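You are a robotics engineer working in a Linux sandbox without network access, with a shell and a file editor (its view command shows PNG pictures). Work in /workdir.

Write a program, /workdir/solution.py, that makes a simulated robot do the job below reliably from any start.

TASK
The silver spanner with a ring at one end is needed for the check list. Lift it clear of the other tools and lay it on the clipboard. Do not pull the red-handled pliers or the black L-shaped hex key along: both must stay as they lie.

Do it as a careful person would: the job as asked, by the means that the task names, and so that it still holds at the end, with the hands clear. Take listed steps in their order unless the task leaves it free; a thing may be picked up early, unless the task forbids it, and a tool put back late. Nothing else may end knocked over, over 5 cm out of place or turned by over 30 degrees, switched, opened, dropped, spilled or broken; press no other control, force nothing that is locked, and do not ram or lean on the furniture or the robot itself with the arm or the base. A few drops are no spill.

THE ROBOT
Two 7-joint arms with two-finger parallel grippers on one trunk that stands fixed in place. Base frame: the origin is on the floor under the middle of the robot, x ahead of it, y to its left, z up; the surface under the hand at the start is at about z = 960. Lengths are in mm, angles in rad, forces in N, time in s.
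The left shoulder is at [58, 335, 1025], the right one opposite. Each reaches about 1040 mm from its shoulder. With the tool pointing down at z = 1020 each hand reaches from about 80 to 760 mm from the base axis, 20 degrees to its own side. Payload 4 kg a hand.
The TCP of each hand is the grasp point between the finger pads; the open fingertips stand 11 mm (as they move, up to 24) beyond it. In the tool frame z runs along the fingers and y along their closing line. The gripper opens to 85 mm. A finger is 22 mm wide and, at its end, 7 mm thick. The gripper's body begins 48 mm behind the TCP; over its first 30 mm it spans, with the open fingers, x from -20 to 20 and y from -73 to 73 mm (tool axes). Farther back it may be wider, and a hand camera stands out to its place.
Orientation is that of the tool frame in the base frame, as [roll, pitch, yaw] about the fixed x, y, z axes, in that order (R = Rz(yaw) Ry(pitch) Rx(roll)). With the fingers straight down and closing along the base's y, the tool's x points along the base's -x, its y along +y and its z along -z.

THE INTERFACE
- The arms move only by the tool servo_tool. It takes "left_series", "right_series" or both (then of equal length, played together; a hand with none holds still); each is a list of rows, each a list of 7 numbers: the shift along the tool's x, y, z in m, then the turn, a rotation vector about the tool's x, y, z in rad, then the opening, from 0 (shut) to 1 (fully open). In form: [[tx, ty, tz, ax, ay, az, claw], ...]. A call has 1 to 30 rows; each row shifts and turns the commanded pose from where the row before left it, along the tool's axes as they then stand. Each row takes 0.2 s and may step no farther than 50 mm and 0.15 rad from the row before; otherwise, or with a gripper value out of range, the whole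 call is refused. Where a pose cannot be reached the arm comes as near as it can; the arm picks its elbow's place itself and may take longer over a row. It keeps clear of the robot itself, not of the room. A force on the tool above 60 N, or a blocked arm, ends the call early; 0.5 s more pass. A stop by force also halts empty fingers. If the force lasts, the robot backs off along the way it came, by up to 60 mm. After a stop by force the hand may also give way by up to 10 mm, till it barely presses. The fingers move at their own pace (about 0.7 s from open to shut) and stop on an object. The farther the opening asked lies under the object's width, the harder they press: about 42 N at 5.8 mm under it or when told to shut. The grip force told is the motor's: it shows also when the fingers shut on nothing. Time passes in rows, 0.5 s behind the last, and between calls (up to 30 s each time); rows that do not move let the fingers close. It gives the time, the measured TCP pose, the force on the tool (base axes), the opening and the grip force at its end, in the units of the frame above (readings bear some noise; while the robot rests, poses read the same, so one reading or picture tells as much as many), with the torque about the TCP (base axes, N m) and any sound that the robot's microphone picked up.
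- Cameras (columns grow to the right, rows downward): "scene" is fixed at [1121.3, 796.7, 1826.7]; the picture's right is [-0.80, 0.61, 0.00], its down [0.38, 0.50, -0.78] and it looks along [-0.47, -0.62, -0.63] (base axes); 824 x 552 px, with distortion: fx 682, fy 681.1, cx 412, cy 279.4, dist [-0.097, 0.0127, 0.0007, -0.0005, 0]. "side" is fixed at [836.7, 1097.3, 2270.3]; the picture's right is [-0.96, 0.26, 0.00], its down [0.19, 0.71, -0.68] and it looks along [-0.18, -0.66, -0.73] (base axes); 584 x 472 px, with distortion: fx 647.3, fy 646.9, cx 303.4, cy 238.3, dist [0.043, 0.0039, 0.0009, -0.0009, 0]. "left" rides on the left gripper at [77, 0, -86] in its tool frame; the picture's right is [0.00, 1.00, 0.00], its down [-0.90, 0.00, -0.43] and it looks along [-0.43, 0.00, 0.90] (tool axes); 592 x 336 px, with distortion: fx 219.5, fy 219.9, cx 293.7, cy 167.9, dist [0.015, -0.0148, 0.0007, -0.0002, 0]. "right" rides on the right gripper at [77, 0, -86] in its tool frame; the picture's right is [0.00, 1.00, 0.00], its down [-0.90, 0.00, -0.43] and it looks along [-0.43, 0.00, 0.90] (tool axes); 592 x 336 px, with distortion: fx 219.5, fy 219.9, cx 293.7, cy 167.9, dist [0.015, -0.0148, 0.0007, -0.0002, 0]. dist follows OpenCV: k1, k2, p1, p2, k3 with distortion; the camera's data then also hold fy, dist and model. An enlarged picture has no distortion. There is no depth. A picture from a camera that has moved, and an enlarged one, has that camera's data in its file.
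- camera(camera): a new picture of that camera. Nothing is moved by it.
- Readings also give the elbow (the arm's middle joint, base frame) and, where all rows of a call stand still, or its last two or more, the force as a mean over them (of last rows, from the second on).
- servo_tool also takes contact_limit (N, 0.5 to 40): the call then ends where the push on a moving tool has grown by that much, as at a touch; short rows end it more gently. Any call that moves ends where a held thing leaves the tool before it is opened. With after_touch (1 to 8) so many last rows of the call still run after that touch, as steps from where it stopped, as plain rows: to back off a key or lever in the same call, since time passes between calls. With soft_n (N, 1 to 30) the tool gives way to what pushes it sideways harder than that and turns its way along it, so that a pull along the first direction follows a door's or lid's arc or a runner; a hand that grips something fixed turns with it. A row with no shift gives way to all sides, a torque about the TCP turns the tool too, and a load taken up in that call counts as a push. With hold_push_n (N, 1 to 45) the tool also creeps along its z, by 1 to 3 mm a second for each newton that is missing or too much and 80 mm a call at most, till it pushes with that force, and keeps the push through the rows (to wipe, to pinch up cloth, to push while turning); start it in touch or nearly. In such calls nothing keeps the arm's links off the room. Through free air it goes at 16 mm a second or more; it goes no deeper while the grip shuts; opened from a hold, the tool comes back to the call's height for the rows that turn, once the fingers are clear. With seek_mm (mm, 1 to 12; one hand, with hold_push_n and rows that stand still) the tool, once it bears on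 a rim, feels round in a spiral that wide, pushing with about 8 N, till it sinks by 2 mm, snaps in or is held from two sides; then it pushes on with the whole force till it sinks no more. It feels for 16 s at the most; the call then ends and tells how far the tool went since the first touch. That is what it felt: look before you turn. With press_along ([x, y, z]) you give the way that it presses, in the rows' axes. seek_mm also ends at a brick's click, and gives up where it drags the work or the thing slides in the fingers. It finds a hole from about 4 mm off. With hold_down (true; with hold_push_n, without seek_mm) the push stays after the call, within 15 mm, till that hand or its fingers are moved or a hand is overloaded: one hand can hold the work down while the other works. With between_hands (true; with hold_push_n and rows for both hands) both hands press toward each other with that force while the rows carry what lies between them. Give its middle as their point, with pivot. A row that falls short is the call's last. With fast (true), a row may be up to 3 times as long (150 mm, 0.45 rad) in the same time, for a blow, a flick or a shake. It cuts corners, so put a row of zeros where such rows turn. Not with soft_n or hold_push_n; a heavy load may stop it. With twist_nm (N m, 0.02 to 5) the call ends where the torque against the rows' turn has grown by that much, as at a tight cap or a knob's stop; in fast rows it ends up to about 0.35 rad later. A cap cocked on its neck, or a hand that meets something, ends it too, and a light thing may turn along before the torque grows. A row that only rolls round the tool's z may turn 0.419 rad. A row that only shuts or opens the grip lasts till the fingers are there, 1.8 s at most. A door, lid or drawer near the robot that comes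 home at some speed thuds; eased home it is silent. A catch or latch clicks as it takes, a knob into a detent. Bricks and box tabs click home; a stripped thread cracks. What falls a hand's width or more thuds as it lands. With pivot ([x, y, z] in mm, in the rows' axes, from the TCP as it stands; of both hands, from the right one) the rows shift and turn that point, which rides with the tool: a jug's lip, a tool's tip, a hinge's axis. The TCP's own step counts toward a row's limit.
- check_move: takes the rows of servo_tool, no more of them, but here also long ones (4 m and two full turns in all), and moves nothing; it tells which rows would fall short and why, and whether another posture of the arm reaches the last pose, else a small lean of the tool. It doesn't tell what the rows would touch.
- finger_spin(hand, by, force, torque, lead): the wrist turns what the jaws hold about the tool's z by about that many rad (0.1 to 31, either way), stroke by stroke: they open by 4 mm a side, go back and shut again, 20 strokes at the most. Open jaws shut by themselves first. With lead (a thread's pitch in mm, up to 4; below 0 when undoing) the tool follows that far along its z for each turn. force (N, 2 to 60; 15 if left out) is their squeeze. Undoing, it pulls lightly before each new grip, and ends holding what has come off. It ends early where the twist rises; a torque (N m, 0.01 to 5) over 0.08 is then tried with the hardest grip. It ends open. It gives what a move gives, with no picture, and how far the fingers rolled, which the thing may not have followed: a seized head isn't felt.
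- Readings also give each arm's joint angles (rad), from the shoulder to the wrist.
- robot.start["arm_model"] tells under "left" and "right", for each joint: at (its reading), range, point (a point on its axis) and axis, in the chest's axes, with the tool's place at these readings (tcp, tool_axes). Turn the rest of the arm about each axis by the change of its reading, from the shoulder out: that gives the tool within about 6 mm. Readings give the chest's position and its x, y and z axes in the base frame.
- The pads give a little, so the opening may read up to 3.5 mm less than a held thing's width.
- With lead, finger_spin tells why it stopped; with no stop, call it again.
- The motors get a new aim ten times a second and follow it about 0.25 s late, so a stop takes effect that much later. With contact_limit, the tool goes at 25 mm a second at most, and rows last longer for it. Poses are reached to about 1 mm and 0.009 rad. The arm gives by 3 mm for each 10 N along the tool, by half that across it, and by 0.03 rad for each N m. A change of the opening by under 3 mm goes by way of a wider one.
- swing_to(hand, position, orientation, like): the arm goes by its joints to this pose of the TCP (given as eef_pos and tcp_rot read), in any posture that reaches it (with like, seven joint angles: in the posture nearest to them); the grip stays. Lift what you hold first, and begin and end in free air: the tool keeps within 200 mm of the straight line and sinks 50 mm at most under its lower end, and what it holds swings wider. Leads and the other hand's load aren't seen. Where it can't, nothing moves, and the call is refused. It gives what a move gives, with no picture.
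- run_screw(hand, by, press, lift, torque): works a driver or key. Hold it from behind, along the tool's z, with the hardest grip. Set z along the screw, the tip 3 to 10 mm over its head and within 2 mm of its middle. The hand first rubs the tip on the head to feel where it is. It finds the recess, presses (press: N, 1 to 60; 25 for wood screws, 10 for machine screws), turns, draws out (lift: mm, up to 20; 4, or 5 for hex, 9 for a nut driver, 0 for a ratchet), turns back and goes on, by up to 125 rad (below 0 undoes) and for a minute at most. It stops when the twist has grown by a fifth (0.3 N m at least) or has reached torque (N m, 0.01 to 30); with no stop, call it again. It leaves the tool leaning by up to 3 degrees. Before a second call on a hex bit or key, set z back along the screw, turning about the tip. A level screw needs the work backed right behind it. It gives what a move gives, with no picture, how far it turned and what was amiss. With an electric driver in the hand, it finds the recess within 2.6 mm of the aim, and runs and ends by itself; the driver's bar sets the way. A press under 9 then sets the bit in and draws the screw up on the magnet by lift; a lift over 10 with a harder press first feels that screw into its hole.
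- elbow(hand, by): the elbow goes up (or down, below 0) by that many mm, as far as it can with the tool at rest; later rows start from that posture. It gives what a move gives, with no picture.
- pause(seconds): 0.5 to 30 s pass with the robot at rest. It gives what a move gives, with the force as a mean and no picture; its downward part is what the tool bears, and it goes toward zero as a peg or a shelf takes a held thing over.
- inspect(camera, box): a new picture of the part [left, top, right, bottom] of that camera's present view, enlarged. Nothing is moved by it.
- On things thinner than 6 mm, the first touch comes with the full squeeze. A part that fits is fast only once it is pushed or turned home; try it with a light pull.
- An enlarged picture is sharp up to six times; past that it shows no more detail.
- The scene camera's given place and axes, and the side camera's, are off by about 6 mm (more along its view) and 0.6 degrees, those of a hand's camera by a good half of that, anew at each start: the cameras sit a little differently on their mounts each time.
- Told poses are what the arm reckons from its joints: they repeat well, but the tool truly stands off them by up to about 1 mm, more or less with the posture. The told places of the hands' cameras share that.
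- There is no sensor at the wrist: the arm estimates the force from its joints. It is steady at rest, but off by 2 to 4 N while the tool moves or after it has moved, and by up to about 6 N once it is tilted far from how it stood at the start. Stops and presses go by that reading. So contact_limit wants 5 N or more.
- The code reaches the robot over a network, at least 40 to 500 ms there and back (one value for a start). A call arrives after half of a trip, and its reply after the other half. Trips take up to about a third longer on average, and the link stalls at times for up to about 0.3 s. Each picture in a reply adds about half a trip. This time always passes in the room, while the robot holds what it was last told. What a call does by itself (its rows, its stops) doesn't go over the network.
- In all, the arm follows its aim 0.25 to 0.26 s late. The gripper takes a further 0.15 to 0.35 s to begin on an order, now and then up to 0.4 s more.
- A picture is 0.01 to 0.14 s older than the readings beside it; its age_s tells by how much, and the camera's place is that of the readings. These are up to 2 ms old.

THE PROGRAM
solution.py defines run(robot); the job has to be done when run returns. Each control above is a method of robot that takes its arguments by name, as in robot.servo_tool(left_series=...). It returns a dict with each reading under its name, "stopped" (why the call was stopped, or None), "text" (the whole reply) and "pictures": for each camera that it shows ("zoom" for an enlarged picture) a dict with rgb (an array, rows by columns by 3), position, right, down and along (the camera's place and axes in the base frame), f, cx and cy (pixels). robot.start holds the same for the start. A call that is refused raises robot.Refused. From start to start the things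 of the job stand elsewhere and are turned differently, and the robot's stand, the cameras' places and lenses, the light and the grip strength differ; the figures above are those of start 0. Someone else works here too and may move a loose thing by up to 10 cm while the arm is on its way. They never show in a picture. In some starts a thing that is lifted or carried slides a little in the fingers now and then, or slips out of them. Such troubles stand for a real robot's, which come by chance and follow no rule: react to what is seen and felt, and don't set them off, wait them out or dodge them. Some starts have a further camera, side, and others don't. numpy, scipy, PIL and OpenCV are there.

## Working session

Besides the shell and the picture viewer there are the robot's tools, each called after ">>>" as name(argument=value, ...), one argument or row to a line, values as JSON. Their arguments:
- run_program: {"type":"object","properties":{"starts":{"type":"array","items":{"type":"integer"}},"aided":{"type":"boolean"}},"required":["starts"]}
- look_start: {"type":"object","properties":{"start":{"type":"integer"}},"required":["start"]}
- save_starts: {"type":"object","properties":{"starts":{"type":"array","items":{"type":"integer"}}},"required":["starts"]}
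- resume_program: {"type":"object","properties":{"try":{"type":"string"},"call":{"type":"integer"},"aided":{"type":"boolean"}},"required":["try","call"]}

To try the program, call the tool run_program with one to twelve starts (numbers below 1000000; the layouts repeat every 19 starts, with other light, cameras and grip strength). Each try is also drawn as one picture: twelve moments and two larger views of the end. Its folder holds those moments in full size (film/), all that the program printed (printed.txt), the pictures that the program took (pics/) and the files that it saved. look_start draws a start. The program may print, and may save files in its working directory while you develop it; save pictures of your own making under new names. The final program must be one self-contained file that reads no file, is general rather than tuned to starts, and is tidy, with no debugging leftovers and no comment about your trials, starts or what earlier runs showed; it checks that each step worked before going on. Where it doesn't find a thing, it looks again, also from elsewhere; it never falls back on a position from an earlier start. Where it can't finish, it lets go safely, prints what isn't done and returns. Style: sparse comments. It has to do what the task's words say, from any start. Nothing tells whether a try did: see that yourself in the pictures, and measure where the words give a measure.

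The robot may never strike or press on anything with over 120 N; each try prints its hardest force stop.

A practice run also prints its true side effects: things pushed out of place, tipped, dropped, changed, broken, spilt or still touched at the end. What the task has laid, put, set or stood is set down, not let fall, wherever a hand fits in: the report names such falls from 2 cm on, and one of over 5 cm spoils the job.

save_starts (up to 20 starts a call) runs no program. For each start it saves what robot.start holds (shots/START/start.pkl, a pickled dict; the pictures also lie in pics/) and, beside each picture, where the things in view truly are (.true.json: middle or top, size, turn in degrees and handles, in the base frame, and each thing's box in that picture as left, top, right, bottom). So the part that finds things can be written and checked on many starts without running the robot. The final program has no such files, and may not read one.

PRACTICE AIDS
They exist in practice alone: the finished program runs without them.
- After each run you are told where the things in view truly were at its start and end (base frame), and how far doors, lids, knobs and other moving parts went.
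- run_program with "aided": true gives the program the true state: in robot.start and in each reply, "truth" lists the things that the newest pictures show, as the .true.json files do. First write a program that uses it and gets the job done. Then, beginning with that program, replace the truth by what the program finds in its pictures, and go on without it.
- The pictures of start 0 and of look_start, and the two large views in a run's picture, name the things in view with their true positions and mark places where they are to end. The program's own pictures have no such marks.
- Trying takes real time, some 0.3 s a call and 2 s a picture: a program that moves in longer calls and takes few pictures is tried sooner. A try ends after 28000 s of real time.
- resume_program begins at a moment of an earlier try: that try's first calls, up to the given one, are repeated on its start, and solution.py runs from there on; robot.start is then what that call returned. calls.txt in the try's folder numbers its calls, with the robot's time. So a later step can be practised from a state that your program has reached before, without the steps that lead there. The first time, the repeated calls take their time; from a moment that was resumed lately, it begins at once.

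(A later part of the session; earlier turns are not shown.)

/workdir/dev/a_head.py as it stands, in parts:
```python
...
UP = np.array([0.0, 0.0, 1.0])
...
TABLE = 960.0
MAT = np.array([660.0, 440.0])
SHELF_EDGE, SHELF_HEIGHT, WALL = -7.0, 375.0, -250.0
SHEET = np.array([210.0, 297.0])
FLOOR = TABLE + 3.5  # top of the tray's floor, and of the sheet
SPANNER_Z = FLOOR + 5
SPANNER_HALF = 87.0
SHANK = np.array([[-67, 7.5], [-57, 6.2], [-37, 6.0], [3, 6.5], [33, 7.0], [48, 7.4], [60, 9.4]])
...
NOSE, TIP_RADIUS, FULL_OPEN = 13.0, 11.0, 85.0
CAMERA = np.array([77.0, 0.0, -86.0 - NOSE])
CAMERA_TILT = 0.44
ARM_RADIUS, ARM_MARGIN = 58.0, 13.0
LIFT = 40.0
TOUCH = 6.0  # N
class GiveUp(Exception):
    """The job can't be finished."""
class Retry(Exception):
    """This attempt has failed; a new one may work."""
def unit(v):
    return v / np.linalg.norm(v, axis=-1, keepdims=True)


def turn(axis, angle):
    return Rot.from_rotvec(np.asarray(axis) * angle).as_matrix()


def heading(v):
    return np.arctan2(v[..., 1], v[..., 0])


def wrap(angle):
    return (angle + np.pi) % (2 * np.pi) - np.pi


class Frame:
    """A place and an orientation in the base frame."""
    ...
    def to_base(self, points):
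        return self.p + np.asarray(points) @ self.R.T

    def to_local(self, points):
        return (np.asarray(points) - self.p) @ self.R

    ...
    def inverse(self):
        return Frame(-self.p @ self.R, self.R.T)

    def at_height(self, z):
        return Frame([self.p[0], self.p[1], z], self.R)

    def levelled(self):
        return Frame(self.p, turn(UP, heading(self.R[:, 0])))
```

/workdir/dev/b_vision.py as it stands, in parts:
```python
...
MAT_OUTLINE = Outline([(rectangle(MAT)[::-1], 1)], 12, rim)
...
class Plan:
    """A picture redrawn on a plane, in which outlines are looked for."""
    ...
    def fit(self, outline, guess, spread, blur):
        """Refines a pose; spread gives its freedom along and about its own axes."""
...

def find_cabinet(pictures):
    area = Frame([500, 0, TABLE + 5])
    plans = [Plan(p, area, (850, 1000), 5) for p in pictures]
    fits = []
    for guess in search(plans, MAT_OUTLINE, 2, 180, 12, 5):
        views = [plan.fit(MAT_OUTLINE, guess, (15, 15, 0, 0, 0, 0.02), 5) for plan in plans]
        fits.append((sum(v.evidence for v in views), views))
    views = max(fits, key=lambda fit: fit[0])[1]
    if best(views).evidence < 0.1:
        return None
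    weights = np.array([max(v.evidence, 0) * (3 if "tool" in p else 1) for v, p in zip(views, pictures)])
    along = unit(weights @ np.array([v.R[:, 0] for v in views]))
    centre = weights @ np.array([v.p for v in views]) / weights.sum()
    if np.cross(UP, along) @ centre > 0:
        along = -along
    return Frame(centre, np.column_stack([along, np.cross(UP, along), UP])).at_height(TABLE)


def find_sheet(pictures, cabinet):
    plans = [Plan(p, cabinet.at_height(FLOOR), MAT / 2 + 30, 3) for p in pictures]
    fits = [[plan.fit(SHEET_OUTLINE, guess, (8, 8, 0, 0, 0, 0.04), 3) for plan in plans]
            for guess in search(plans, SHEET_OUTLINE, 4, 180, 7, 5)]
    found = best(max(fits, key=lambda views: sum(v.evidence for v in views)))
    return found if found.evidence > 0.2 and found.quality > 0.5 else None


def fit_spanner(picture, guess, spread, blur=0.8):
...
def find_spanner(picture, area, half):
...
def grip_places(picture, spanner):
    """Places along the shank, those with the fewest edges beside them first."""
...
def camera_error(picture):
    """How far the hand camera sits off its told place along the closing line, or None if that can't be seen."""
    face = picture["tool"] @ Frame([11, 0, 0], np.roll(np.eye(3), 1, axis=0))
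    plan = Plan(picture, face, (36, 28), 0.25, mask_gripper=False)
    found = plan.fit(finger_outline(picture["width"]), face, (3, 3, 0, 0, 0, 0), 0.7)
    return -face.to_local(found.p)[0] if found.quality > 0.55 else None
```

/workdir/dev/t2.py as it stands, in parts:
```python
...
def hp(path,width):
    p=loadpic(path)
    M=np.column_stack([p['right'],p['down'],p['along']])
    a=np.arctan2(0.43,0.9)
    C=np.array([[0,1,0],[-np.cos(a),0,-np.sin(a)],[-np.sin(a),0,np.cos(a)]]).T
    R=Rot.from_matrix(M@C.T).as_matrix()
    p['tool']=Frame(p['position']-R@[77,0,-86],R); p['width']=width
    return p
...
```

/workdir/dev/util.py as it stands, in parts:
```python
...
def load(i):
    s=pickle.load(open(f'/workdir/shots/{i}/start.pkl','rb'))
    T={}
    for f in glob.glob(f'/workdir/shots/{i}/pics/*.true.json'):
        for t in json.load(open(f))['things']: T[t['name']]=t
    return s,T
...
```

```bash
cd /workdir/dev; cat > c_arm.py <<'E'

# ---------------------------------------------------------------- motion
# A pose is [x, y, z, yaw, roll, lean] of the middle of the fingertips. The camera stands out
# toward yaw; the hand rolls about that level line and leans away from the camera.

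DOWN = np.diag([1.0, -1, -1])
EASINGS = np.radians(sorted(([0, 0, 0, 0, roll, lean] for roll in range(-30, 31) for lean in range(-30, 31, 2)),
                            key=lambda e: e[4] ** 2 + 6 * e[5] ** 2))


def axes(poses):
    return Rot.from_euler("ZXY", poses[..., 3:] * [1, 1, -1]).as_matrix() @ DOWN


def frame_of(pose):
    return Frame(pose[:3], axes(pose))


def raised(pose, by):
    return pose + [0, 0, by, 0, 0, 0]


def view_of(point, yaw, height):
    """The pose from which the hand camera looks straight down on a point of the cabinet's top."""
    pose = np.array([point[0], point[1], TABLE + height, yaw, 0, CAMERA_TILT])
    pose[:3] -= axes(pose) @ CAMERA
    return pose


def spaced(start, end, step, turn_step):
    count = max(np.linalg.norm(end[:3] - start[:3]) / step, np.abs(end[3:] - start[3:]).sum() / turn_step, 1)
    return list(np.linspace(start, end, int(np.ceil(count)) + 1)[1:])


class Arm:
    def __init__(self, robot, side):
        self.robot, self.side, self.reply = robot, side, robot.start
        model = robot.start["arm_model"][side]
        chest = Frame(robot.start["chest position"], np.array(robot.start["chest axes"]).T)
        joints = chest.to_base([model["point"][1], model["point"][3], model["point"][5], model["tcp"]])
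        self.shoulder = joints[0]
        self.upper_arm, self.forearm, self.hand = np.linalg.norm(np.diff(joints, axis=0), axis=1) + [0, 0, NOSE]
        self.claw = min(self.width / FULL_OPEN, 1.0)
        self.camera_error = None
        self.cabinet = None

    @property
    def width(self):
        return self.reply[f"{self.side}_width"]

    @property
    def tool(self):
        return Frame(self.reply[f"{self.side}_eef_pos"],
                     Rot.from_euler("xyz", self.reply[f"{self.side}_tcp_rot"]).as_matrix())

    @property
    def pose(self):
        tool = self.tool
        angles = Rot.from_matrix(tool.R @ DOWN).as_euler("ZXY") * [1, 1, -1]
        return self.unwound(np.r_[tool.to_base([0, 0, NOSE]), angles])

    def twist(self, poses):
        """The wrist's turn from its middle, where the camera points away from the shoulder."""
        return wrap(poses[..., 3] - heading(poses[..., :3] - self.shoulder))

    def unwound(self, pose):
        return np.r_[pose[:3], heading(pose[:3] - self.shoulder) + self.twist(pose), pose[4:]]

    def skeleton(self, poses):
        """Points along the forearm and hand with the elbow up, and whether each pose is within reach."""
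        R = axes(poses)
        wrist = poses[:, :3] - self.hand * R[..., 2]
        span = np.linalg.norm(wrist - self.shoulder, axis=1, keepdims=True)
        out = (wrist - self.shoulder) / span
        along = np.minimum((self.upper_arm ** 2 - self.forearm ** 2 + span ** 2) / (2 * span), self.upper_arm)
        elbow = self.shoulder + along * out + np.sqrt(self.upper_arm ** 2 - along ** 2) * unit(UP - out * out[:, 2:])
        bend = np.arccos(np.clip((unit(wrist - elbow) * R[..., 2]).sum(axis=1), -1, 1))
        within = (span[:, 0] < self.upper_arm + self.forearm - 12) & (bend < 1.93) & (np.abs(self.twist(poses)) < 2.6)
        camera = poses[:, :3] + R @ (CAMERA * [0.6, 0, 1])
        palm = poses[:, :3] - 90 * R[..., 2]
        points = np.concatenate([np.linspace(elbow, wrist, 12), np.linspace(wrist, palm, 10), camera[None]])
        return points, within

    def feasible(self, poses, margin=ARM_MARGIN):
        points, within = self.skeleton(poses)
        _, y, z = np.moveaxis(self.cabinet.to_local(points), -1, 0)
        from_shelf = np.hypot(np.maximum(y - SHELF_EDGE, 0), np.maximum(SHELF_HEIGHT - z, 0))
        return within & (np.minimum(from_shelf, y - WALL).min(axis=0) > ARM_RADIUS + margin)

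    def eased(self, pose):
        """The nearest tilt of this pose that is within reach and clear of the shelf, or None."""
        if self.feasible(pose[None])[0]:
            return pose
        good = self.feasible(pose + EASINGS)
        return pose + EASINGS[good.argmax()] if good.any() else None

    def play(self, poses, **options):
        frames = [frame_of(pose) @ Frame([0, 0, -NOSE]) for pose in poses]
        steps = [a.inverse() @ b for a, b in zip(frames, frames[1:])]
        rows = [[*(s.p / 1000).tolist(), *Rot.from_matrix(s.R).as_rotvec().tolist(), self.claw] for s in steps]
        for first in range(0, len(rows), 30):
            self.reply = self.robot.servo_tool(**{f"{self.side}_series": rows[first:first + 30]}, **options)
            reached = np.linalg.norm(self.tool.p - frames[min(first + 30, len(rows))].p) < 8
            if self.reply["stopped"] or not reached:
                return False
        return True

    def route(self, goals, step):
        """Straight lines through the goals, with the hand tilted wherever the shelf requires it."""
        path = [self.pose]
        for goal in goals:
            for pose in spaced(path[-1], self.unwound(goal), 25, 0.2):
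                pose = self.eased(pose)
                if pose is None:
                    raise Retry("a place is out of the arm's reach")
                path += spaced(path[-1], pose, step, np.clip(step / 200, 0.02, 0.12))
        return path

    def move(self, *goals, step=25):
        if not self.play(self.route(goals, step)):
            raise Retry(self.reply["stopped"] or "the arm fell short")

    def lower(self, pose, depth):
        """Feels its way to the pose and on down by depth. Tells whether it touched something."""
        path = self.route([pose], 2)
        path += spaced(path[-1], raised(path[-1], -depth), 1, 0.02)
        if self.play(path, contact_limit=TOUCH):
            return False
        if not self.reply["stopped"]:
            raise Retry("the arm fell short")
        return True

    def rise(self, by):
        self.play([self.pose, raised(self.pose, by)])

    def grip(self, width):
        self.claw = width / FULL_OPEN
        self.play([self.pose, self.pose])

    def swing(self, pose):
        """Goes to the pose by the joints, which leaves the elbow up and the wrist unwound."""
        tool = frame_of(pose) @ Frame([0, 0, -NOSE])
        like = [-heading(pose[:3] - self.shoulder), 0.1, 0, 1.4, 0, 1.5, -self.twist(pose)]
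        try:
            self.reply = self.robot.swing_to(hand=self.side, position=tool.p.tolist(), like=[float(q) for q in like],
                                             orientation=Rot.from_matrix(tool.R).as_euler("xyz").tolist())
        except self.robot.Refused:
            self.move(pose)

    def picture(self):
        """The hand camera's picture in the latest reply."""
        picture = dict(self.reply["pictures"][self.side], tool=self.tool, width=self.width)
        picture["position"] = picture["position"] + self.tool.R[:, 1] * (self.camera_error or 0)
        return picture

    def look(self):
        self.reply = self.robot.camera(camera=self.side)
        return self.picture()

E
cat > d_job.py <<'E'

# ---------------------------------------------------------------- the job

def lies_on(spanner, sheet, margin):
    ends = sheet.to_local(spanner.to_base([[SPANNER_HALF, 0, 0], [-SPANNER_HALF, 0, 0]]))
    return bool((np.abs(ends[:, :2]) < SHEET / 2 - margin).all())


class Job:
    def __init__(self, robot):
        self.robot = robot
        self.fixed_cameras = [name for name in robot.start["pictures"] if name not in ("left", "right")]
        arms = [Arm(robot, side) for side in ("left", "right")]
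        cabinet = self.locate_cabinet(arms)
        self.arm, self.idle = sorted(arms, key=lambda arm: np.linalg.norm(arm.shoulder - cabinet.p))
        self.cabinet = self.arm.cabinet = cabinet
        self.sheet = self.spanner = None
        self.held = None  # the spanner's frame, seen from the fingertips
        self.source = None  # the pose at which it was gripped
        self.failed_places = []

    def fixed_pictures(self):
        return [self.robot.camera(camera=name)["pictures"][name] for name in self.fixed_cameras]

    def locate_cabinet(self, arms):
        pictures = [self.robot.start["pictures"][name] for name in self.fixed_cameras]
        cabinet = find_cabinet(pictures + [arm.picture() for arm in arms])
        for _ in range(2):
            if cabinet is None:
                for arm in arms:
                    twisted = arm.pose - [0, 0, 0, np.copysign(1.0, arm.twist(arm.pose)), 0, 0]
                    arm.play([arm.pose] + spaced(arm.pose, twisted, 25, 0.1))
                cabinet = find_cabinet(self.fixed_pictures() + [arm.look() for arm in arms])
        if cabinet is None:
            raise GiveUp("the tool cabinet wasn't found")
        return cabinet

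    def overview(self, x, y, height=300):
        return view_of(self.cabinet.to_base([x, y, 0]), heading(-self.cabinet.R[:, 1]), height)

    def rest_pose(self):
        return self.overview(0.4 * self.cabinet.to_local(self.arm.shoulder)[0], MAT[1] / 2)

    def get_ready(self):
        idle, start = self.idle, self.idle.pose
        if (np.abs(self.cabinet.to_local(start[:3])[:2]) < MAT / 2 + 110).all():
            inward = (idle.shoulder - start[:3]) * [1, 1, 0]
            inward *= np.clip(1 - 240 / np.linalg.norm(inward), 0, 0.45)
            off_shelf = start + np.r_[20 * self.cabinet.R[:, 1], 0, 0, 0]
            parked = off_shelf + np.r_[inward + 20 * self.cabinet.R[:, 1], 0, 0, 0]
            idle.play([start] + spaced(start, off_shelf, 10, 0.1) + spaced(off_shelf, parked, 25, 0.1))
        self.arm.swing(self.rest_pose())
        self.arm.move(self.overview(0, 110))
        top = self.cabinet.at_height(TABLE + 5)
        seen = Plan(self.arm.look(), top, MAT / 2 + 50, 2).fit(MAT_OUTLINE, top, (10, 10, 0, 0, 0, 0.02), 2.5)
        log("cabinet", self.cabinet, seen)
        if seen.evidence > 0.2:
            self.cabinet = self.arm.cabinet = seen.at_height(TABLE)

    def survey(self):
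        """Hand-camera pictures from one place over the cabinet after another."""
        for x, y, height in ((0, 110, 300), (-170, 110, 260), (170, 110, 260), (-170, -10, 240), (170, -10, 240)):
            if self.arm.eased(self.overview(x, y, height)) is not None:
                self.arm.move(self.overview(x, y, height))
                yield self.arm.look()

    def locate_sheet(self):
        for picture in self.survey():
            sheet = find_sheet([picture], self.cabinet) or find_sheet([picture] + self.fixed_pictures(), self.cabinet)
            log("sheet", sheet)
            if sheet:
                return sheet
        raise GiveUp("the clipboard wasn't found")

    def spanner_guesses(self):
        if self.spanner:
            yield self.spanner
        for picture in self.survey():
            yield find_spanner(picture, self.cabinet, MAT / 2)
        for picture in self.fixed_pictures():
            yield find_spanner(picture, self.cabinet, MAT / 2)

    def locate_spanner(self):
        """Looks straight down on each likely place till the spanner is plainly seen. Returns that picture."""
        for guess in self.spanner_guesses():
            log("guess", guess)
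            for _ in range(3):
                if guess.quality < 0.4:
                    break
                views = [view_of(guess.p, heading(side * guess.R[:, 0]), 215) for side in (1, -1)]
                views = [self.arm.unwound(view) for view in views if self.arm.eased(view) is not None]
                if not views:
                    break
                self.arm.move(min(views, key=lambda view: abs(view[3] - self.arm.pose[3])))
                picture, aim = self.arm.look(), guess
                guess = find_spanner(picture, guess.levelled(), (200, 160))
                log("look", guess)
                if guess.quality > 0.55 and guess.seen > 0.8 and np.linalg.norm(guess.p - aim.p) < 40:
                    self.spanner = guess
                    return picture
        raise GiveUp("the spanner wasn't found")

    def first_feasible(self, poses, cost):
        """The cheapest of these poses that the arm can come down to and rise from, and its cost."""
        arm, idle = self.arm, self.idle.skeleton(self.idle.pose[None])[0][:, 0]
        good = np.flatnonzero(arm.feasible(raised(poses, 8)))
        for i in good[np.argsort(cost[good])][:300]:
            above = arm.eased(raised(poses[i], LIFT))
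            if above is not None and abs(above[5] - poses[i, 5]) < 0.06:
                points = arm.skeleton(np.array([poses[i], above]))[0].reshape(-1, 1, 3)
                if np.linalg.norm(points - idle, axis=-1).min() > 2.6 * ARM_RADIUS:
                    return poses[i], cost[i]
        return None, np.inf

    def plan_laying(self, held, yaw):
        """The best pose for laying the spanner level near the middle of the sheet, and its cost."""
        along = DOWN @ held.R[:, 0] * np.sign(held.R[0, 0])
        lean = np.clip(-np.arctan2(along[2], along[0]), -0.25, 1.0)
        shifts, turns, rolls = np.arange(-45, 46, 15), np.arange(-180, 180, 15), np.arange(-16, 17, 2)
        x, y, spin, roll = np.array(list(product(shifts, shifts, turns, rolls))).T
        cost = (x ** 2 + y ** 2) / 30 ** 2 + (spin / 70) ** 2 + (roll / 8) ** 2
        poses = np.column_stack([self.sheet.at_height(SPANNER_Z).to_base(np.c_[x, y, 0 * x]),
                                 yaw + np.radians(spin), np.radians(roll), lean + 0 * x])
        R = axes(poses)
        poses[:, :3] -= R @ held.p
        ends = np.abs(np.c_[x, y]) + SPANNER_HALF * np.abs(R @ held.R[:, 0] @ self.sheet.R)[:, :2]
        inside = (ends < SHEET / 2 - [14, 40]).all(axis=1) & (cost < 9)
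        return self.first_feasible(poses[inside], cost[inside])

    def grip_pose(self, place, side, roll, lean):
        point = self.spanner.to_base([place, 0, 0]) + (TIP_RADIUS - (SPANNER_Z - FLOOR)) * UP
        yaw = heading(side * self.spanner.R[:, 0])
        pose = np.r_[point, yaw, roll, lean]
        pose[:3] += (TIP_RADIUS - 4) * np.tan(roll) * np.array([np.sin(yaw), -np.cos(yaw), 0])
        return pose

    def plan_grip(self, place):
        """The camera's side, roll and lean that serve best for both the grip and the laying."""
        plans = []
        rolls = np.radians(np.arange(-5, 6))
        for lean in np.radians(np.arange(0, 56, 5)):
            for side in (1, -1):
                poses = np.array([self.grip_pose(place, side, roll, lean) for roll in rolls])
                cost = (rolls / 0.06) ** 2 + (lean / 0.4) ** 2 + 0.1 * abs(wrap(poses[0, 3] - self.arm.pose[3]))
                pose, cost = self.first_feasible(poses, cost)
                if cost < min(plans, default=[np.inf])[0]:
                    cost += self.plan_laying(frame_of(pose).inverse() @ self.spanner, pose[3])[1]
                    plans.append((cost, side, pose[4], lean))
        if min(plans, default=[np.inf])[0] == np.inf:
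            raise GiveUp("the arm can't reach both the spanner and the clipboard")
        log("plan", np.round(min(plans), 2))
        return min(plans)[1:]

    def pick_up(self, picture):
        arm = self.arm
        places = grip_places(picture, self.spanner)
        place = min(places, key=lambda x: sum(np.linalg.norm(self.spanner.to_base([x, 0, 0]) - failed) < 12
                                              for failed in self.failed_places))
        side, roll, lean = self.plan_grip(place)
        shank = 2 * np.interp(place, *SHANK.T)
        arm.grip(shank + 8)
        arm.move(raised(self.grip_pose(place, side, roll, lean), 60))
        if arm.camera_error is None:
            arm.camera_error = camera_error(arm.look())
            log("camera", arm.camera_error, "place", place)
            if arm.camera_error is None:
                arm.grip(shank + 14)
        for height in (60, 28):
            seen = fit_spanner(arm.look(), self.spanner, (4, 3, 4, 0, 0.02, 0.02))
            log("refit", seen)
            if seen.quality < 0.5:
                raise Retry("the spanner isn't where it was")
            self.spanner = seen
            pose = self.grip_pose(place, side, roll, lean)
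            if seen.p[2] < SPANNER_Z + 6 and abs(seen.R[2, 0]) < 0.05:
                pose[2] = FLOOR + TIP_RADIUS
            if height == 60:
                arm.move(raised(pose, 28), step=10)
        arm.move(raised(pose, 24), step=5)
        for _ in range(2):
            touched = arm.lower(raised(pose, 8), 15)
            log("touch", touched, np.round(arm.pose - pose, 2))
            if arm.pose[2] < pose[2] + 3 + 18 * abs(roll):
                break
        else:
            self.failed_places.append(self.spanner.to_base([place, 0, 0]))
            raise Retry("the fingers met something before they were round the spanner")
        if touched:
            arm.rise(0.8)
        arm.grip(0)
        log("width", arm.width)
        if not shank - 4 < arm.width < shank + 4:
            self.failed_places.append(self.spanner.to_base([place, 0, 0]))
            raise Retry("the fingers didn't close on the spanner alone")
        self.source = arm.pose
        self.held = frame_of(arm.pose).inverse() @ self.spanner
        self.held.p[1] = 0
        self.carry(raised(arm.pose, LIFT), step=8)

    def carry(self, *goals, step=15):
        """Moves the spanner, then looks how it lies in the fingers."""
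        arm = self.arm
        arm.move(*goals, step=step)
        picture, nose = arm.look(), frame_of(arm.pose)
        if arm.width < 8:
            raise Retry("the spanner slipped out of the fingers")
        guess = nose @ self.held
        seen = fit_spanner(picture, guess, (3, 1, 2, 0, 0.02, 0.01))
        shifted = fit_spanner(picture, guess, (12, 1, 4, 0, 0.15, 0.01))
        log("held", arm.width, seen, shifted)
        seen = shifted if shifted.evidence > seen.evidence + 0.04 else seen
        if seen.quality > 0.45:
            self.held, self.spanner = nose.inverse() @ seen, seen
        return picture

    def take_to_sheet(self):
        """Carries the spanner till it hangs level over the sheet as last seen. Returns the pose for laying it."""
        arm = self.arm
        for leg in range(5):
            pose, _ = self.plan_laying(self.held, arm.pose[3])
            if pose is None:
                raise Retry("the clipboard is out of reach with this grip")
            log("lay", np.round(pose, 2))
            above, lane = raised(pose, LIFT), []
            if leg == 0:
                along = self.spanner.levelled().R[:, 0]
                lane = [np.r_[arm.pose[:3] + along * np.clip((above[:3] - arm.pose[:3]) @ along, -140, 140),
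                              arm.pose[3:5], above[5]]]
            picture = self.carry(*lane, above)
            sheet = find_sheet([picture] + self.fixed_pictures(), self.cabinet)
            log("sheet", sheet)
            if sheet is None:
                self.sheet = self.locate_sheet()
                continue
            self.sheet = sheet
            planned = frame_of(pose) @ self.held
            if lies_on(planned, sheet, 6) and np.linalg.norm((planned.p - sheet.p)[:2]) < 60 and abs(planned.R[2, 0]) < 0.06:
                return pose
        raise Retry("the spanner couldn't be brought over the clipboard")

    def set_down(self, pose):
        arm = self.arm
        for _ in range(3):
            touched = arm.lower(raised(pose, 8), 22) if arm.pose[2] > pose[2] + 8 else False
            log("down", touched, np.round(arm.pose - pose, 2), arm.width)
            if arm.pose[2] < pose[2] + 10:
                break
        self.spanner = frame_of(arm.pose) @ self.held
        self.spanner.quality = 1
        slipped = arm.width < 8
        arm.rise(1 + 4 * abs(np.sin(pose[4])))
        self.let_go()
        if slipped:
            raise Retry("the spanner slipped out of the fingers")

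    def let_go(self):
        arm = self.arm
        if arm.claw == 0 and arm.width > 3:
            arm.grip(arm.width + 7)
        self.held = None
        if arm.pose[2] < FLOOR + 70:
            arm.move(raised(arm.pose, FLOOR + 70 - arm.pose[2]), step=10)
        arm.grip(FULL_OPEN)

    def recover(self):
        """Empties the hand without letting anything fall."""
        if self.held is not None and self.arm.width > 8:
            self.arm.move(raised(self.source, LIFT), step=15)
            self.set_down(self.source)
        else:
            self.let_go()

    def work(self):
        self.get_ready()
        self.sheet = self.locate_sheet()
        laid = False
        for _ in range(7):
            try:
                picture = self.locate_spanner()
                if laid:
                    self.sheet = find_sheet([picture], self.cabinet) or self.locate_sheet()
                    log("check", self.sheet)
                    if lies_on(self.spanner, self.sheet, 0):
                        return
                    laid = False
                    continue
                self.pick_up(picture)
                self.set_down(self.take_to_sheet())
                laid = True
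            except Retry as trouble:
                print(f"Trying again: {trouble}.")
                self.recover()
        raise GiveUp("too many attempts failed")


def run(robot):
    job = None
    try:
        job = Job(robot)
        job.work()
        print("The spanner lies on the clipboard.")
    except (GiveUp, Retry, robot.Refused) as trouble:
        print(f"Not done, the spanner isn't known to lie on the clipboard: {trouble}.")
    if job:
        try:
            job.recover()
            job.arm.move(job.rest_pose())
        except (Retry, robot.Refused) as trouble:
            print(f"The hand couldn't be taken clear: {trouble}.")
E
cat > z_log.py <<'E'


def log(*a):
    def f(x):
        if isinstance(x, Frame):
            s = "(%.1f %.1f %.1f y%.1f p%.2f" % (*x.p, np.degrees(heading(x.R[:, 0])), x.R[2, 0])
            if hasattr(x, "evidence"):
                s += " e%.2f q%.2f s%.2f" % (x.evidence, x.quality, x.seen)
            return s + ")"
        if isinstance(x, np.ndarray):
            return " ".join("%g" % v for v in x)
        return x
    print(*map(f, a))
E
cat > mk.sh <<'E'
cd /workdir/dev; cat a_head.py b_vision.py c_arm.py d_job.py z_log.py > ../solution.py
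E
sh mk.sh
cat > tp.py <<'E'
import sys,time
from util import load
exec(open('../solution.py').read())
class Rb: pass
for i in range(19):
    s,T=load(i); r=Rb(); r.start=s
    c=np.array({4:(751,-114),5:(677,242),7:(642.5,142),14:(642.5,142),12:(607,177),17:(607,177)}.get(i%19,(607,106.5)))
    cab=Frame([*c,TABLE],turn(UP,np.radians(135 if i==4 else 45)))
    Job.locate_cabinet=lambda self,arms:cab
    j=Job(r)
    j.spanner=Frame([*T['spanner']['centre'][:2],SPANNER_Z],turn(UP,np.radians(T['spanner']['yaw'])))
    j.sheet=Frame([*T['clipboard']['centre'][:2],FLOOR],turn(UP,np.radians(T['clipboard']['yaw'])))
    idle=j.idle; start=idle.pose
    if (np.abs(cab.to_local(start[:3])[:2]) < MAT / 2 + 110).all():
        inward = (idle.shoulder - start[:3]) * [1, 1, 0]
        inward *= np.clip(1 - 240 / np.linalg.norm(inward), 0, 0.45)
        idle.reply=dict(s); idle.reply[idle.side+'_eef_pos']=idle.tool.p+inward+40*cab.R[:,1]
    log=lambda *a:None
    t=time.time()
    side,roll,lean=j.plan_grip(30)
    g=j.grip_pose(30,side,roll,lean)
    held=frame_of(g).inverse()@j.spanner
    p,cost=j.plan_laying(held,g[3])
    sp=frame_of(p)@held
    ov=[j.arm.eased(j.overview(*a)) is not None for a in ((0, 110, 300), (-170, 110, 260), (170, 110, 260), (-170, -10, 240), (170, -10, 240))]
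    print(i,j.arm.side,'y%.0f'%cab.to_local(j.spanner.p)[1],'side',side,'roll,lean',np.round(np.degrees([roll,lean])),'hover',np.round(np.degrees(j.arm.eased(raised(g,40))[4:])),'| spin',round(np.degrees(wrap(p[3]-g[3]))),np.round(np.degrees(p[4:])),np.round(j.sheet.to_local(sp.p)),np.round(sp.R[2,0],2),round(cost,1),ov,round(time.time()-t,1),np.round(cab.to_local(idle.pose[:3])))
E
python3 tp.py
```

```text
0 left y35 side 1 roll,lean [ 0. 25.] hover [ 5. 25.] | spin 30 [ 0. 25.] [0. 0. 5.] 0.0 0.2 [True, True, True, True, True] 0.8 [-456.   98.  167.]
1 left y46 side 1 roll,lean [2. 0.] hover [4. 0.] | spin -15 [0. 0.] [0. 0. 5.] 0.0 0.0 [True, True, True, True, True] 0.2 [-456.  100.  168.]
2 left y15 side 1 roll,lean [ 0. 30.] hover [ 8. 30.] | spin 45 [ 0. 30.] [0. 0. 5.] 0.0 0.4 [True, True, True, True, True] 0.3 [-457.   92.  168.]
3 left y123 side 1 roll,lean [0. 0.] hover [0. 0.] | spin 0 [0. 0.] [0. 0. 5.] 0.0 0.0 [True, True, True, True, True] 0.1 [-450.  115.  205.]
4 right y115 side 1 roll,lean [ 0. 25.] hover [ 0. 25.] | spin 30 [ 2. 25.] [0. 0. 5.] -0.0 0.2 [True, True, True, True, True] 0.3 [563. 194. 167.]
5 left y98 side -1 roll,lean [ 0. 10.] hover [ 0. 10.] | spin -30 [ 0. 10.] [0. 0. 5.] -0.0 0.2 [True, True, True, True, True] 0.4 [-575. -132.  156.]
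6 left y94 side -1 roll,lean [0. 5.] hover [0. 5.] | spin -30 [-2.  5.] [0. 0. 5.] -0.0 0.2 [True, True, True, True, True] 0.4 [-456.  102.  201.]
7 left y94 side 1 roll,lean [0. 0.] hover [0. 0.] | spin 0 [0. 0.] [0. 0. 5.] 0.0 0.0 [True, True, True, True, True] 0.1 [-507.   96.  168.]
8 left y134 side 1 roll,lean [0. 0.] hover [0. 0.] | spin 0 [2. 0.] [0. 0. 5.] -0.0 0.1 [True, True, True, True, True] 0.2 [-454.  112.  167.]
9 left y142 side -1 roll,lean [ 0. 10.] hover [ 0. 10.] | spin -30 [ 0. 10.] [0. 0. 5.] -0.0 0.2 [True, True, True, True, True] 0.5 [-456.  102.  168.]
10 left y5 side 1 roll,lean [ 0. 30.] hover [ 9. 30.] | spin 30 [ 0. 30.] [0. 0. 5.] 0.0 0.2 [True, True, True, True, True] 0.3 [-457.   92.  211.]
11 left y10 side 1 roll,lean [ 0. 30.] hover [ 9. 30.] | spin 45 [ 2. 30.] [0. 0. 5.] 0.0 0.5 [True, True, True, True, True] 0.3 [-458.   86.  168.]
12 left y139 side 1 roll,lean [0. 0.] hover [0. 0.] | spin 0 [0. 0.] [0. 0. 5.] 0.0 0.0 [True, True, True, True, True] 0.1 [-495.   70.  169.]
13 left y16 side 1 roll,lean [ 0. 30.] hover [ 7. 30.] | spin 15 [ 0. 30.] [0. 0. 5.] 0.0 0.0 [True, True, True, True, True] 0.3 [-457.   90.  218.]
14 left y94 side -1 roll,lean [ 0. 15.] hover [ 0. 15.] | spin -30 [-2. 15.] [0. 0. 5.] 0.0 0.2 [True, True, True, True, True] 0.6 [-508.   87.  169.]
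15 left y94 side 1 roll,lean [0. 0.] hover [0. 0.] | spin -15 [4. 0.] [0. 0. 5.] -0.0 0.3 [True, True, True, True, True] 0.3 [-477. -147.   10.]
16 left y18 side 1 roll,lean [ 0. 30.] hover [ 7. 30.] | spin 15 [ 0. 30.] [0. 0. 5.] 0.0 0.0 [True, True, True, True, True] 0.3 [-456.  107.  168.]
17 left y137 side -1 roll,lean [ 0. 15.] hover [ 0. 15.] | spin -45 [ 0. 15.] [0. 0. 5.] -0.0 0.4 [True, True, True, True, True] 0.6 [-487.   79.  249.]
18 left y94 side 1 roll,lean [0. 0.] hover [0. 0.] | spin -15 [4. 0.] [0. 0. 5.] -0.0 0.3 [True, True, True, True, True] 0.4 [-457.   96.  168.]
```

>>> run_program(
  starts=[3,10],
)

```text
start 3: the program crashed; ended at 17 s after 4 calls; force stops 0; side effects: none; picture: runs/007_start3/film.png
truly, at the start (base frame, mm): spanner middle [411.0, 84.0, 968.0], turned -135.0 degrees; clipboard middle [665.0, 254.0, 969.0], turned 135.0 degrees; pliers middle [436.0, 57.0, 972.0], turned -135.0 degrees; hex key middle [379.0, 116.0, 966.0], turned -135.0 degrees; blue carry tray middle [411.0, 84.0, 972.0], turned -135.0 degrees; green parts bin middle [575.0, -94.0, 1413.0], turned -135.0 degrees; top tool cabinet drawer middle [531.0, 176.0, 872.0], slid to 0.0 (shut 0.0, open 375.0); blue barrel cap middle [734.0, 25.0, 1369.0], turned 135.0 degrees; black parts bin middle [730.0, 62.0, 1413.0], turned -135.0 degrees; second tool cabinet drawer middle [531.0, 176.0, 779.0], slid to 0.0 (shut 0.0, open 375.0)
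truly, at the end (base frame, mm): spanner middle [411.0, 84.0, 968.0], turned -135.0 degrees; clipboard middle [665.0, 254.0, 969.0], turned 135.0 degrees; pliers middle [436.0, 57.0, 972.0], turned -135.0 degrees; hex key middle [379.0, 116.0, 966.0], turned -135.0 degrees; blue carry tray middle [411.0, 84.0, 972.0], turned -135.0 degrees; top tool cabinet drawer middle [531.0, 176.0, 872.0], slid to 0.0 (shut 0.0, open 375.0); blue barrel cap middle [734.0, 25.0, 1369.0], turned 135.0 degrees; black parts bin middle [730.0, 62.0, 1413.0], turned -135.0 degrees; second tool cabinet drawer middle [531.0, 176.0, 779.0], slid to 0.0 (shut 0.0, open 375.0); green parts bin middle [575.0, -94.0, 1413.0], turned -135.0 degrees
truly, parts that move: top tool cabinet drawer slides from 0 (shut) to 375 (open) mm: 0 at the start, 0 to 0 on the way, 0 at the end; second tool cabinet drawer slides from 0 (shut) to 375 (open) mm: 0 at the start, 0 to 0 on the way, 0 at the end
Traceback (most recent call last):
  File "solution.py", line 805, in run
    job.work()
    ~~~~~~~~^^
  File "solution.py", line 779, in work
    self.get_ready()
    ~~~~~~~~~~~~~~^^
  File "solution.py", line 560, in get_ready
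    seen = Plan(self.arm.look(), top, MAT / 2 + 50, 2).fit(MAT_OUTLINE, top, (10, 10, 0, 0, 0, 0.02), 2.5)
                ~~~~~~~~~~~~~^^
  File "solution.py", line 504, in look
    return self.picture()
           ~~~~~~~~~~~~^^
  File "solution.py", line 498, in picture
    picture = dict(self.reply["pictures"][self.side], tool=self.tool, width=self.width)
                                                           ^^^^^^^^^
  File "solution.py", line 399, in tool
    return Frame(self.reply[f"{self.side}_eef_pos"],
                 ~~~~~~~~~~^^^^^^^^^^^^^^^^^^^^^^^^
KeyError: 'left_eef_pos'

start 10: the program crashed; ended at 13 s after 4 calls; force stops 0; side effects: none; picture: runs/007_start10/film.png
truly, at the start (base frame, mm): spanner middle [494.0, 1.0, 968.0], turned -135.0 degrees; clipboard middle [695.0, 209.0, 969.0], turned -164.0 degrees; pliers middle [520.0, -26.0, 972.0], turned -135.0 degrees; hex key middle [462.0, 33.0, 966.0], turned -135.0 degrees; blue carry tray middle [495.0, 1.0, 972.0], turned -135.0 degrees; green parts bin middle [575.0, -94.0, 1413.0], turned -135.0 degrees; top tool cabinet drawer middle [531.0, 176.0, 872.0], slid to 0.0 (shut 0.0, open 375.0); second tool cabinet drawer middle [531.0, 176.0, 779.0], slid to 0.0 (shut 0.0, open 375.0); black parts bin middle [730.0, 62.0, 1413.0], turned -135.0 degrees
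truly, at the end (base frame, mm): spanner middle [494.0, 1.0, 968.0], turned -135.0 degrees; clipboard middle [695.0, 209.0, 969.0], turned -164.0 degrees; pliers middle [520.0, -26.0, 972.0], turned -135.0 degrees; hex key middle [462.0, 33.0, 966.0], turned -135.0 degrees; blue carry tray middle [495.0, 1.0, 972.0], turned -135.0 degrees; top tool cabinet drawer middle [531.0, 176.0, 872.0], slid to 0.0 (shut 0.0, open 375.0); black parts bin middle [730.0, 62.0, 1413.0], turned -135.0 degrees; second tool cabinet drawer middle [531.0, 176.0, 779.0], slid to 0.0 (shut 0.0, open 375.0); green parts bin middle [575.0, -94.0, 1413.0], turned -135.0 degrees; silver piston middle [851.0, 238.0, 1373.0], turned 135.0 degrees; silver piston middle [886.0, 217.0, 1373.0], turned 135.0 degrees
truly, parts that move: top tool cabinet drawer slides from 0 (shut) to 375 (open) mm: 0 at the start, 0 to 0 on the way, 0 at the end; second tool cabinet drawer slides from 0 (shut) to 375 (open) mm: 0 at the start, 0 to 0 on the way, 0 at the end
Traceback (most recent call last):
  File "solution.py", line 805, in run
    job.work()
    ~~~~~~~~^^
  File "solution.py", line 779, in work
    self.get_ready()
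    ~~~~~~~~~~~~~~^^
  File "solution.py", line 560, in get_ready
    seen = Plan(self.arm.look(), top, MAT / 2 + 50, 2).fit(MAT_OUTLINE, top, (10, 10, 0, 0, 0, 0.02), 2.5)
                ~~~~~~~~~~~~~^^
  File "solution.py", line 504, in look
    return self.picture()
           ~~~~~~~~~~~~^^
  File "solution.py", line 498, in picture
    picture = dict(self.reply["pictures"][self.side], tool=self.tool, width=self.width)
                                                           ^^^^^^^^^
  File "solution.py", line 399, in tool
    return Frame(self.reply[f"{self.side}_eef_pos"],
                 ~~~~~~~~~~^^^^^^^^^^^^^^^^^^^^^^^^
KeyError: 'left_eef_pos'
```

```bash
cd /workdir/dev; cat > t4.py <<'E'
from util import load
exec(open('a_head.py').read())
np.set_printoptions(suppress=True,precision=3)
for i in list(range(8))+[19,20,21]:
    s,T=load(i)
    for k in ('left','right'):
        p=s['pictures'][k]; t=Frame(s[k+'_eef_pos'],Rot.from_euler('xyz',s[k+'_tcp_rot']).as_matrix())
        print(i,k,t.to_local(p['position']),np.array(p['right'])@t.R,np.array(p['along'])@t.R, p['f'], p['rgb'].shape)
from t2 import hp
for n,rd in (('006',[672.6,288.,1040.6]),('010',[672.6,288,1040.6]),('013',[672.6,288,1040.7]),('016',[672.6,288,1040.7]),('025',[431.2,106,1068.4]),('033',[395.5,68.2,1027.4]),('036',[395.4,67.8,1008]),('040',[395,68,988]),('043',[394.9,68,989.1]),('045',[395,68.4,1025.5]),('050',[650.3,238.6,1024.3]),('057',[650,238,990.6]),('062',[649.2,237.6,1070.6])):
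    p=hp(f'../runs/005_start3/pics/{n}_left.png',0); print(n,p['tool'].p-rd,Rot.from_matrix(p['tool'].R).as_euler('xyz'))
E
python3 t4.py
```

```text
0 left [ 77.599   0.773 -85.8  ] [-0.001  1.     0.   ] [-0.432 -0.     0.902] 219.5 (336, 592, 3)
0 right [ 75.7    -0.094 -87.4  ] [-0.001  1.     0.   ] [-0.431 -0.001  0.902] 219.5 (336, 592, 3)
1 left [ 77.1     1.167 -86.2  ] [-0.     1.    -0.001] [-0.431  0.001  0.902] 219.5 (336, 592, 3)
1 right [ 76.399  -0.57  -87.4  ] [ 0.001  1.    -0.   ] [-0.43   0.001  0.903] 219.5 (336, 592, 3)
2 left [ 76.602   1.243 -86.301] [-0.     1.     0.001] [-0.43  -0.001  0.903] 219.5 (336, 592, 3)
2 right [ 76.701  -1.119 -87.4  ] [0.001 1.    0.001] [-0.431 -0.     0.902] 219.5 (336, 592, 3)
3 left [ 77.728   0.127 -86.256] [0.002 1.    0.   ] [-0.431  0.     0.902] 219.5 (336, 592, 3)
3 right [ 75.5     0.434 -86.1  ] [ 0.002  1.    -0.001] [-0.431  0.002  0.902] 219.5 (336, 592, 3)
4 left [ 76.199  -0.486 -86.   ] [ 0.  1. -0.] [-0.431  0.     0.902] 219.5 (336, 592, 3)
4 right [ 77.6     0.217 -86.9  ] [ 0.001  1.    -0.   ] [-0.431  0.001  0.903] 219.5 (336, 592, 3)
5 left [ 76.701  -1.189 -85.7  ] [-0.001  1.     0.   ] [-0.431 -0.001  0.902] 219.5 (336, 592, 3)
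5 right [ 77.175   0.73  -87.247] [0.001 1.    0.001] [-0.431 -0.     0.902] 219.5 (336, 592, 3)
6 left [ 75.7     0.594 -85.9  ] [-0.001  1.    -0.001] [-0.431  0.     0.902] 219.5 (336, 592, 3)
6 right [ 77.325  -0.484 -87.256] [-0.001  1.    -0.   ] [-0.43   0.     0.903] 219.5 (336, 592, 3)
7 left [ 77.5    -0.883 -86.199] [ 0.001  1.    -0.001] [-0.432  0.001  0.902] 219.5 (336, 592, 3)
7 right [ 76.8     0.804 -86.9  ] [0.001 1.    0.001] [-0.431 -0.     0.902] 219.5 (336, 592, 3)
19 left [ 77.073   0.903 -86.047] [0.001 1.    0.   ] [-0.431  0.     0.902] 219.5 (336, 592, 3)
19 right [ 76.398  -1.073 -87.299] [ 0.  1. -0.] [-0.43   0.     0.903] 219.5 (336, 592, 3)
20 left [ 77.073  -0.618 -86.046] [-0.002  1.    -0.001] [-0.431 -0.     0.902] 219.5 (336, 592, 3)
20 right [ 77.3     0.296 -87.   ] [-0.001  1.    -0.003] [-0.431  0.002  0.903] 219.5 (336, 592, 3)
21 left [ 76.9    -0.681 -85.7  ] [0.001 1.    0.001] [-0.431 -0.     0.903] 219.5 (336, 592, 3)
21 right [ 76.8     0.706 -87.2  ] [0.002 1.    0.001] [-0.43   0.     0.903] 219.5 (336, 592, 3)
006 [-1.067  0.463 -0.144] [-3.136  0.003 -2.356]
010 [-1.078  0.465 -0.15 ] [-3.136  0.003 -2.356]
013 [-1.076  0.467 -0.247] [-3.136  0.003 -2.356]
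016 [-1.076  0.467 -0.247] [-3.136  0.003 -2.356]
025 [-0.992  0.349 -0.734] [ 3.141 -0.438 -2.354]
033 [-0.975 -0.116  0.546] [-3.14  -0.001 -2.356]
036 [-1.14   0.163 -0.008] [-3.14  -0.001 -2.356]
040 [-1.049 -0.021  0.096] [-3.14  -0.001 -2.356]
043 [-0.784 -0.19   0.294] [-3.139 -0.001 -2.357]
045 [-0.608  0.102  0.074] [-3.139 -0.002 -2.356]
050 [-1.126  0.1    0.705] [-3.14   0.004 -2.357]
057 [-0.972  0.339 -0.017] [-3.14  -0.    -2.357]
062 [-1.133 -0.018  0.371] [-3.14  -0.    -2.357]
```

```bash
cd /workdir/dev; python3 - <<'E'
s=open('c_arm.py').read()
old=s[s.index("    def picture(self):"):]
new='''    def placed(self, picture):
        """A picture of the hand camera, with the camera's place taken from the fingers' own."""
        position = self.tool.to_base(CAMERA + [0, self.camera_error or 0, NOSE])
        return dict(picture, position=position, tool=self.tool, width=self.width)

    def look(self):
        self.reply = self.robot.pause(seconds=0.5)
        return self.placed(self.robot.camera(camera=self.side)["pictures"][self.side])

'''
open('c_arm.py','w').write(s.replace(old,new))
s=open('d_job.py').read()
s=s.replace('''        pictures = [self.robot.start["pictures"][name] for name in self.fixed_cameras]
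        cabinet = find_cabinet(pictures + [arm.picture() for arm in arms])
''','''        first = self.robot.start["pictures"]
        cabinet = find_cabinet([first[name] for name in self.fixed_cameras] + [arm.placed(first[arm.side]) for arm in arms])
''')
open('d_job.py','w').write(s)
E
sh mk.sh
```

```text
(no output)
```

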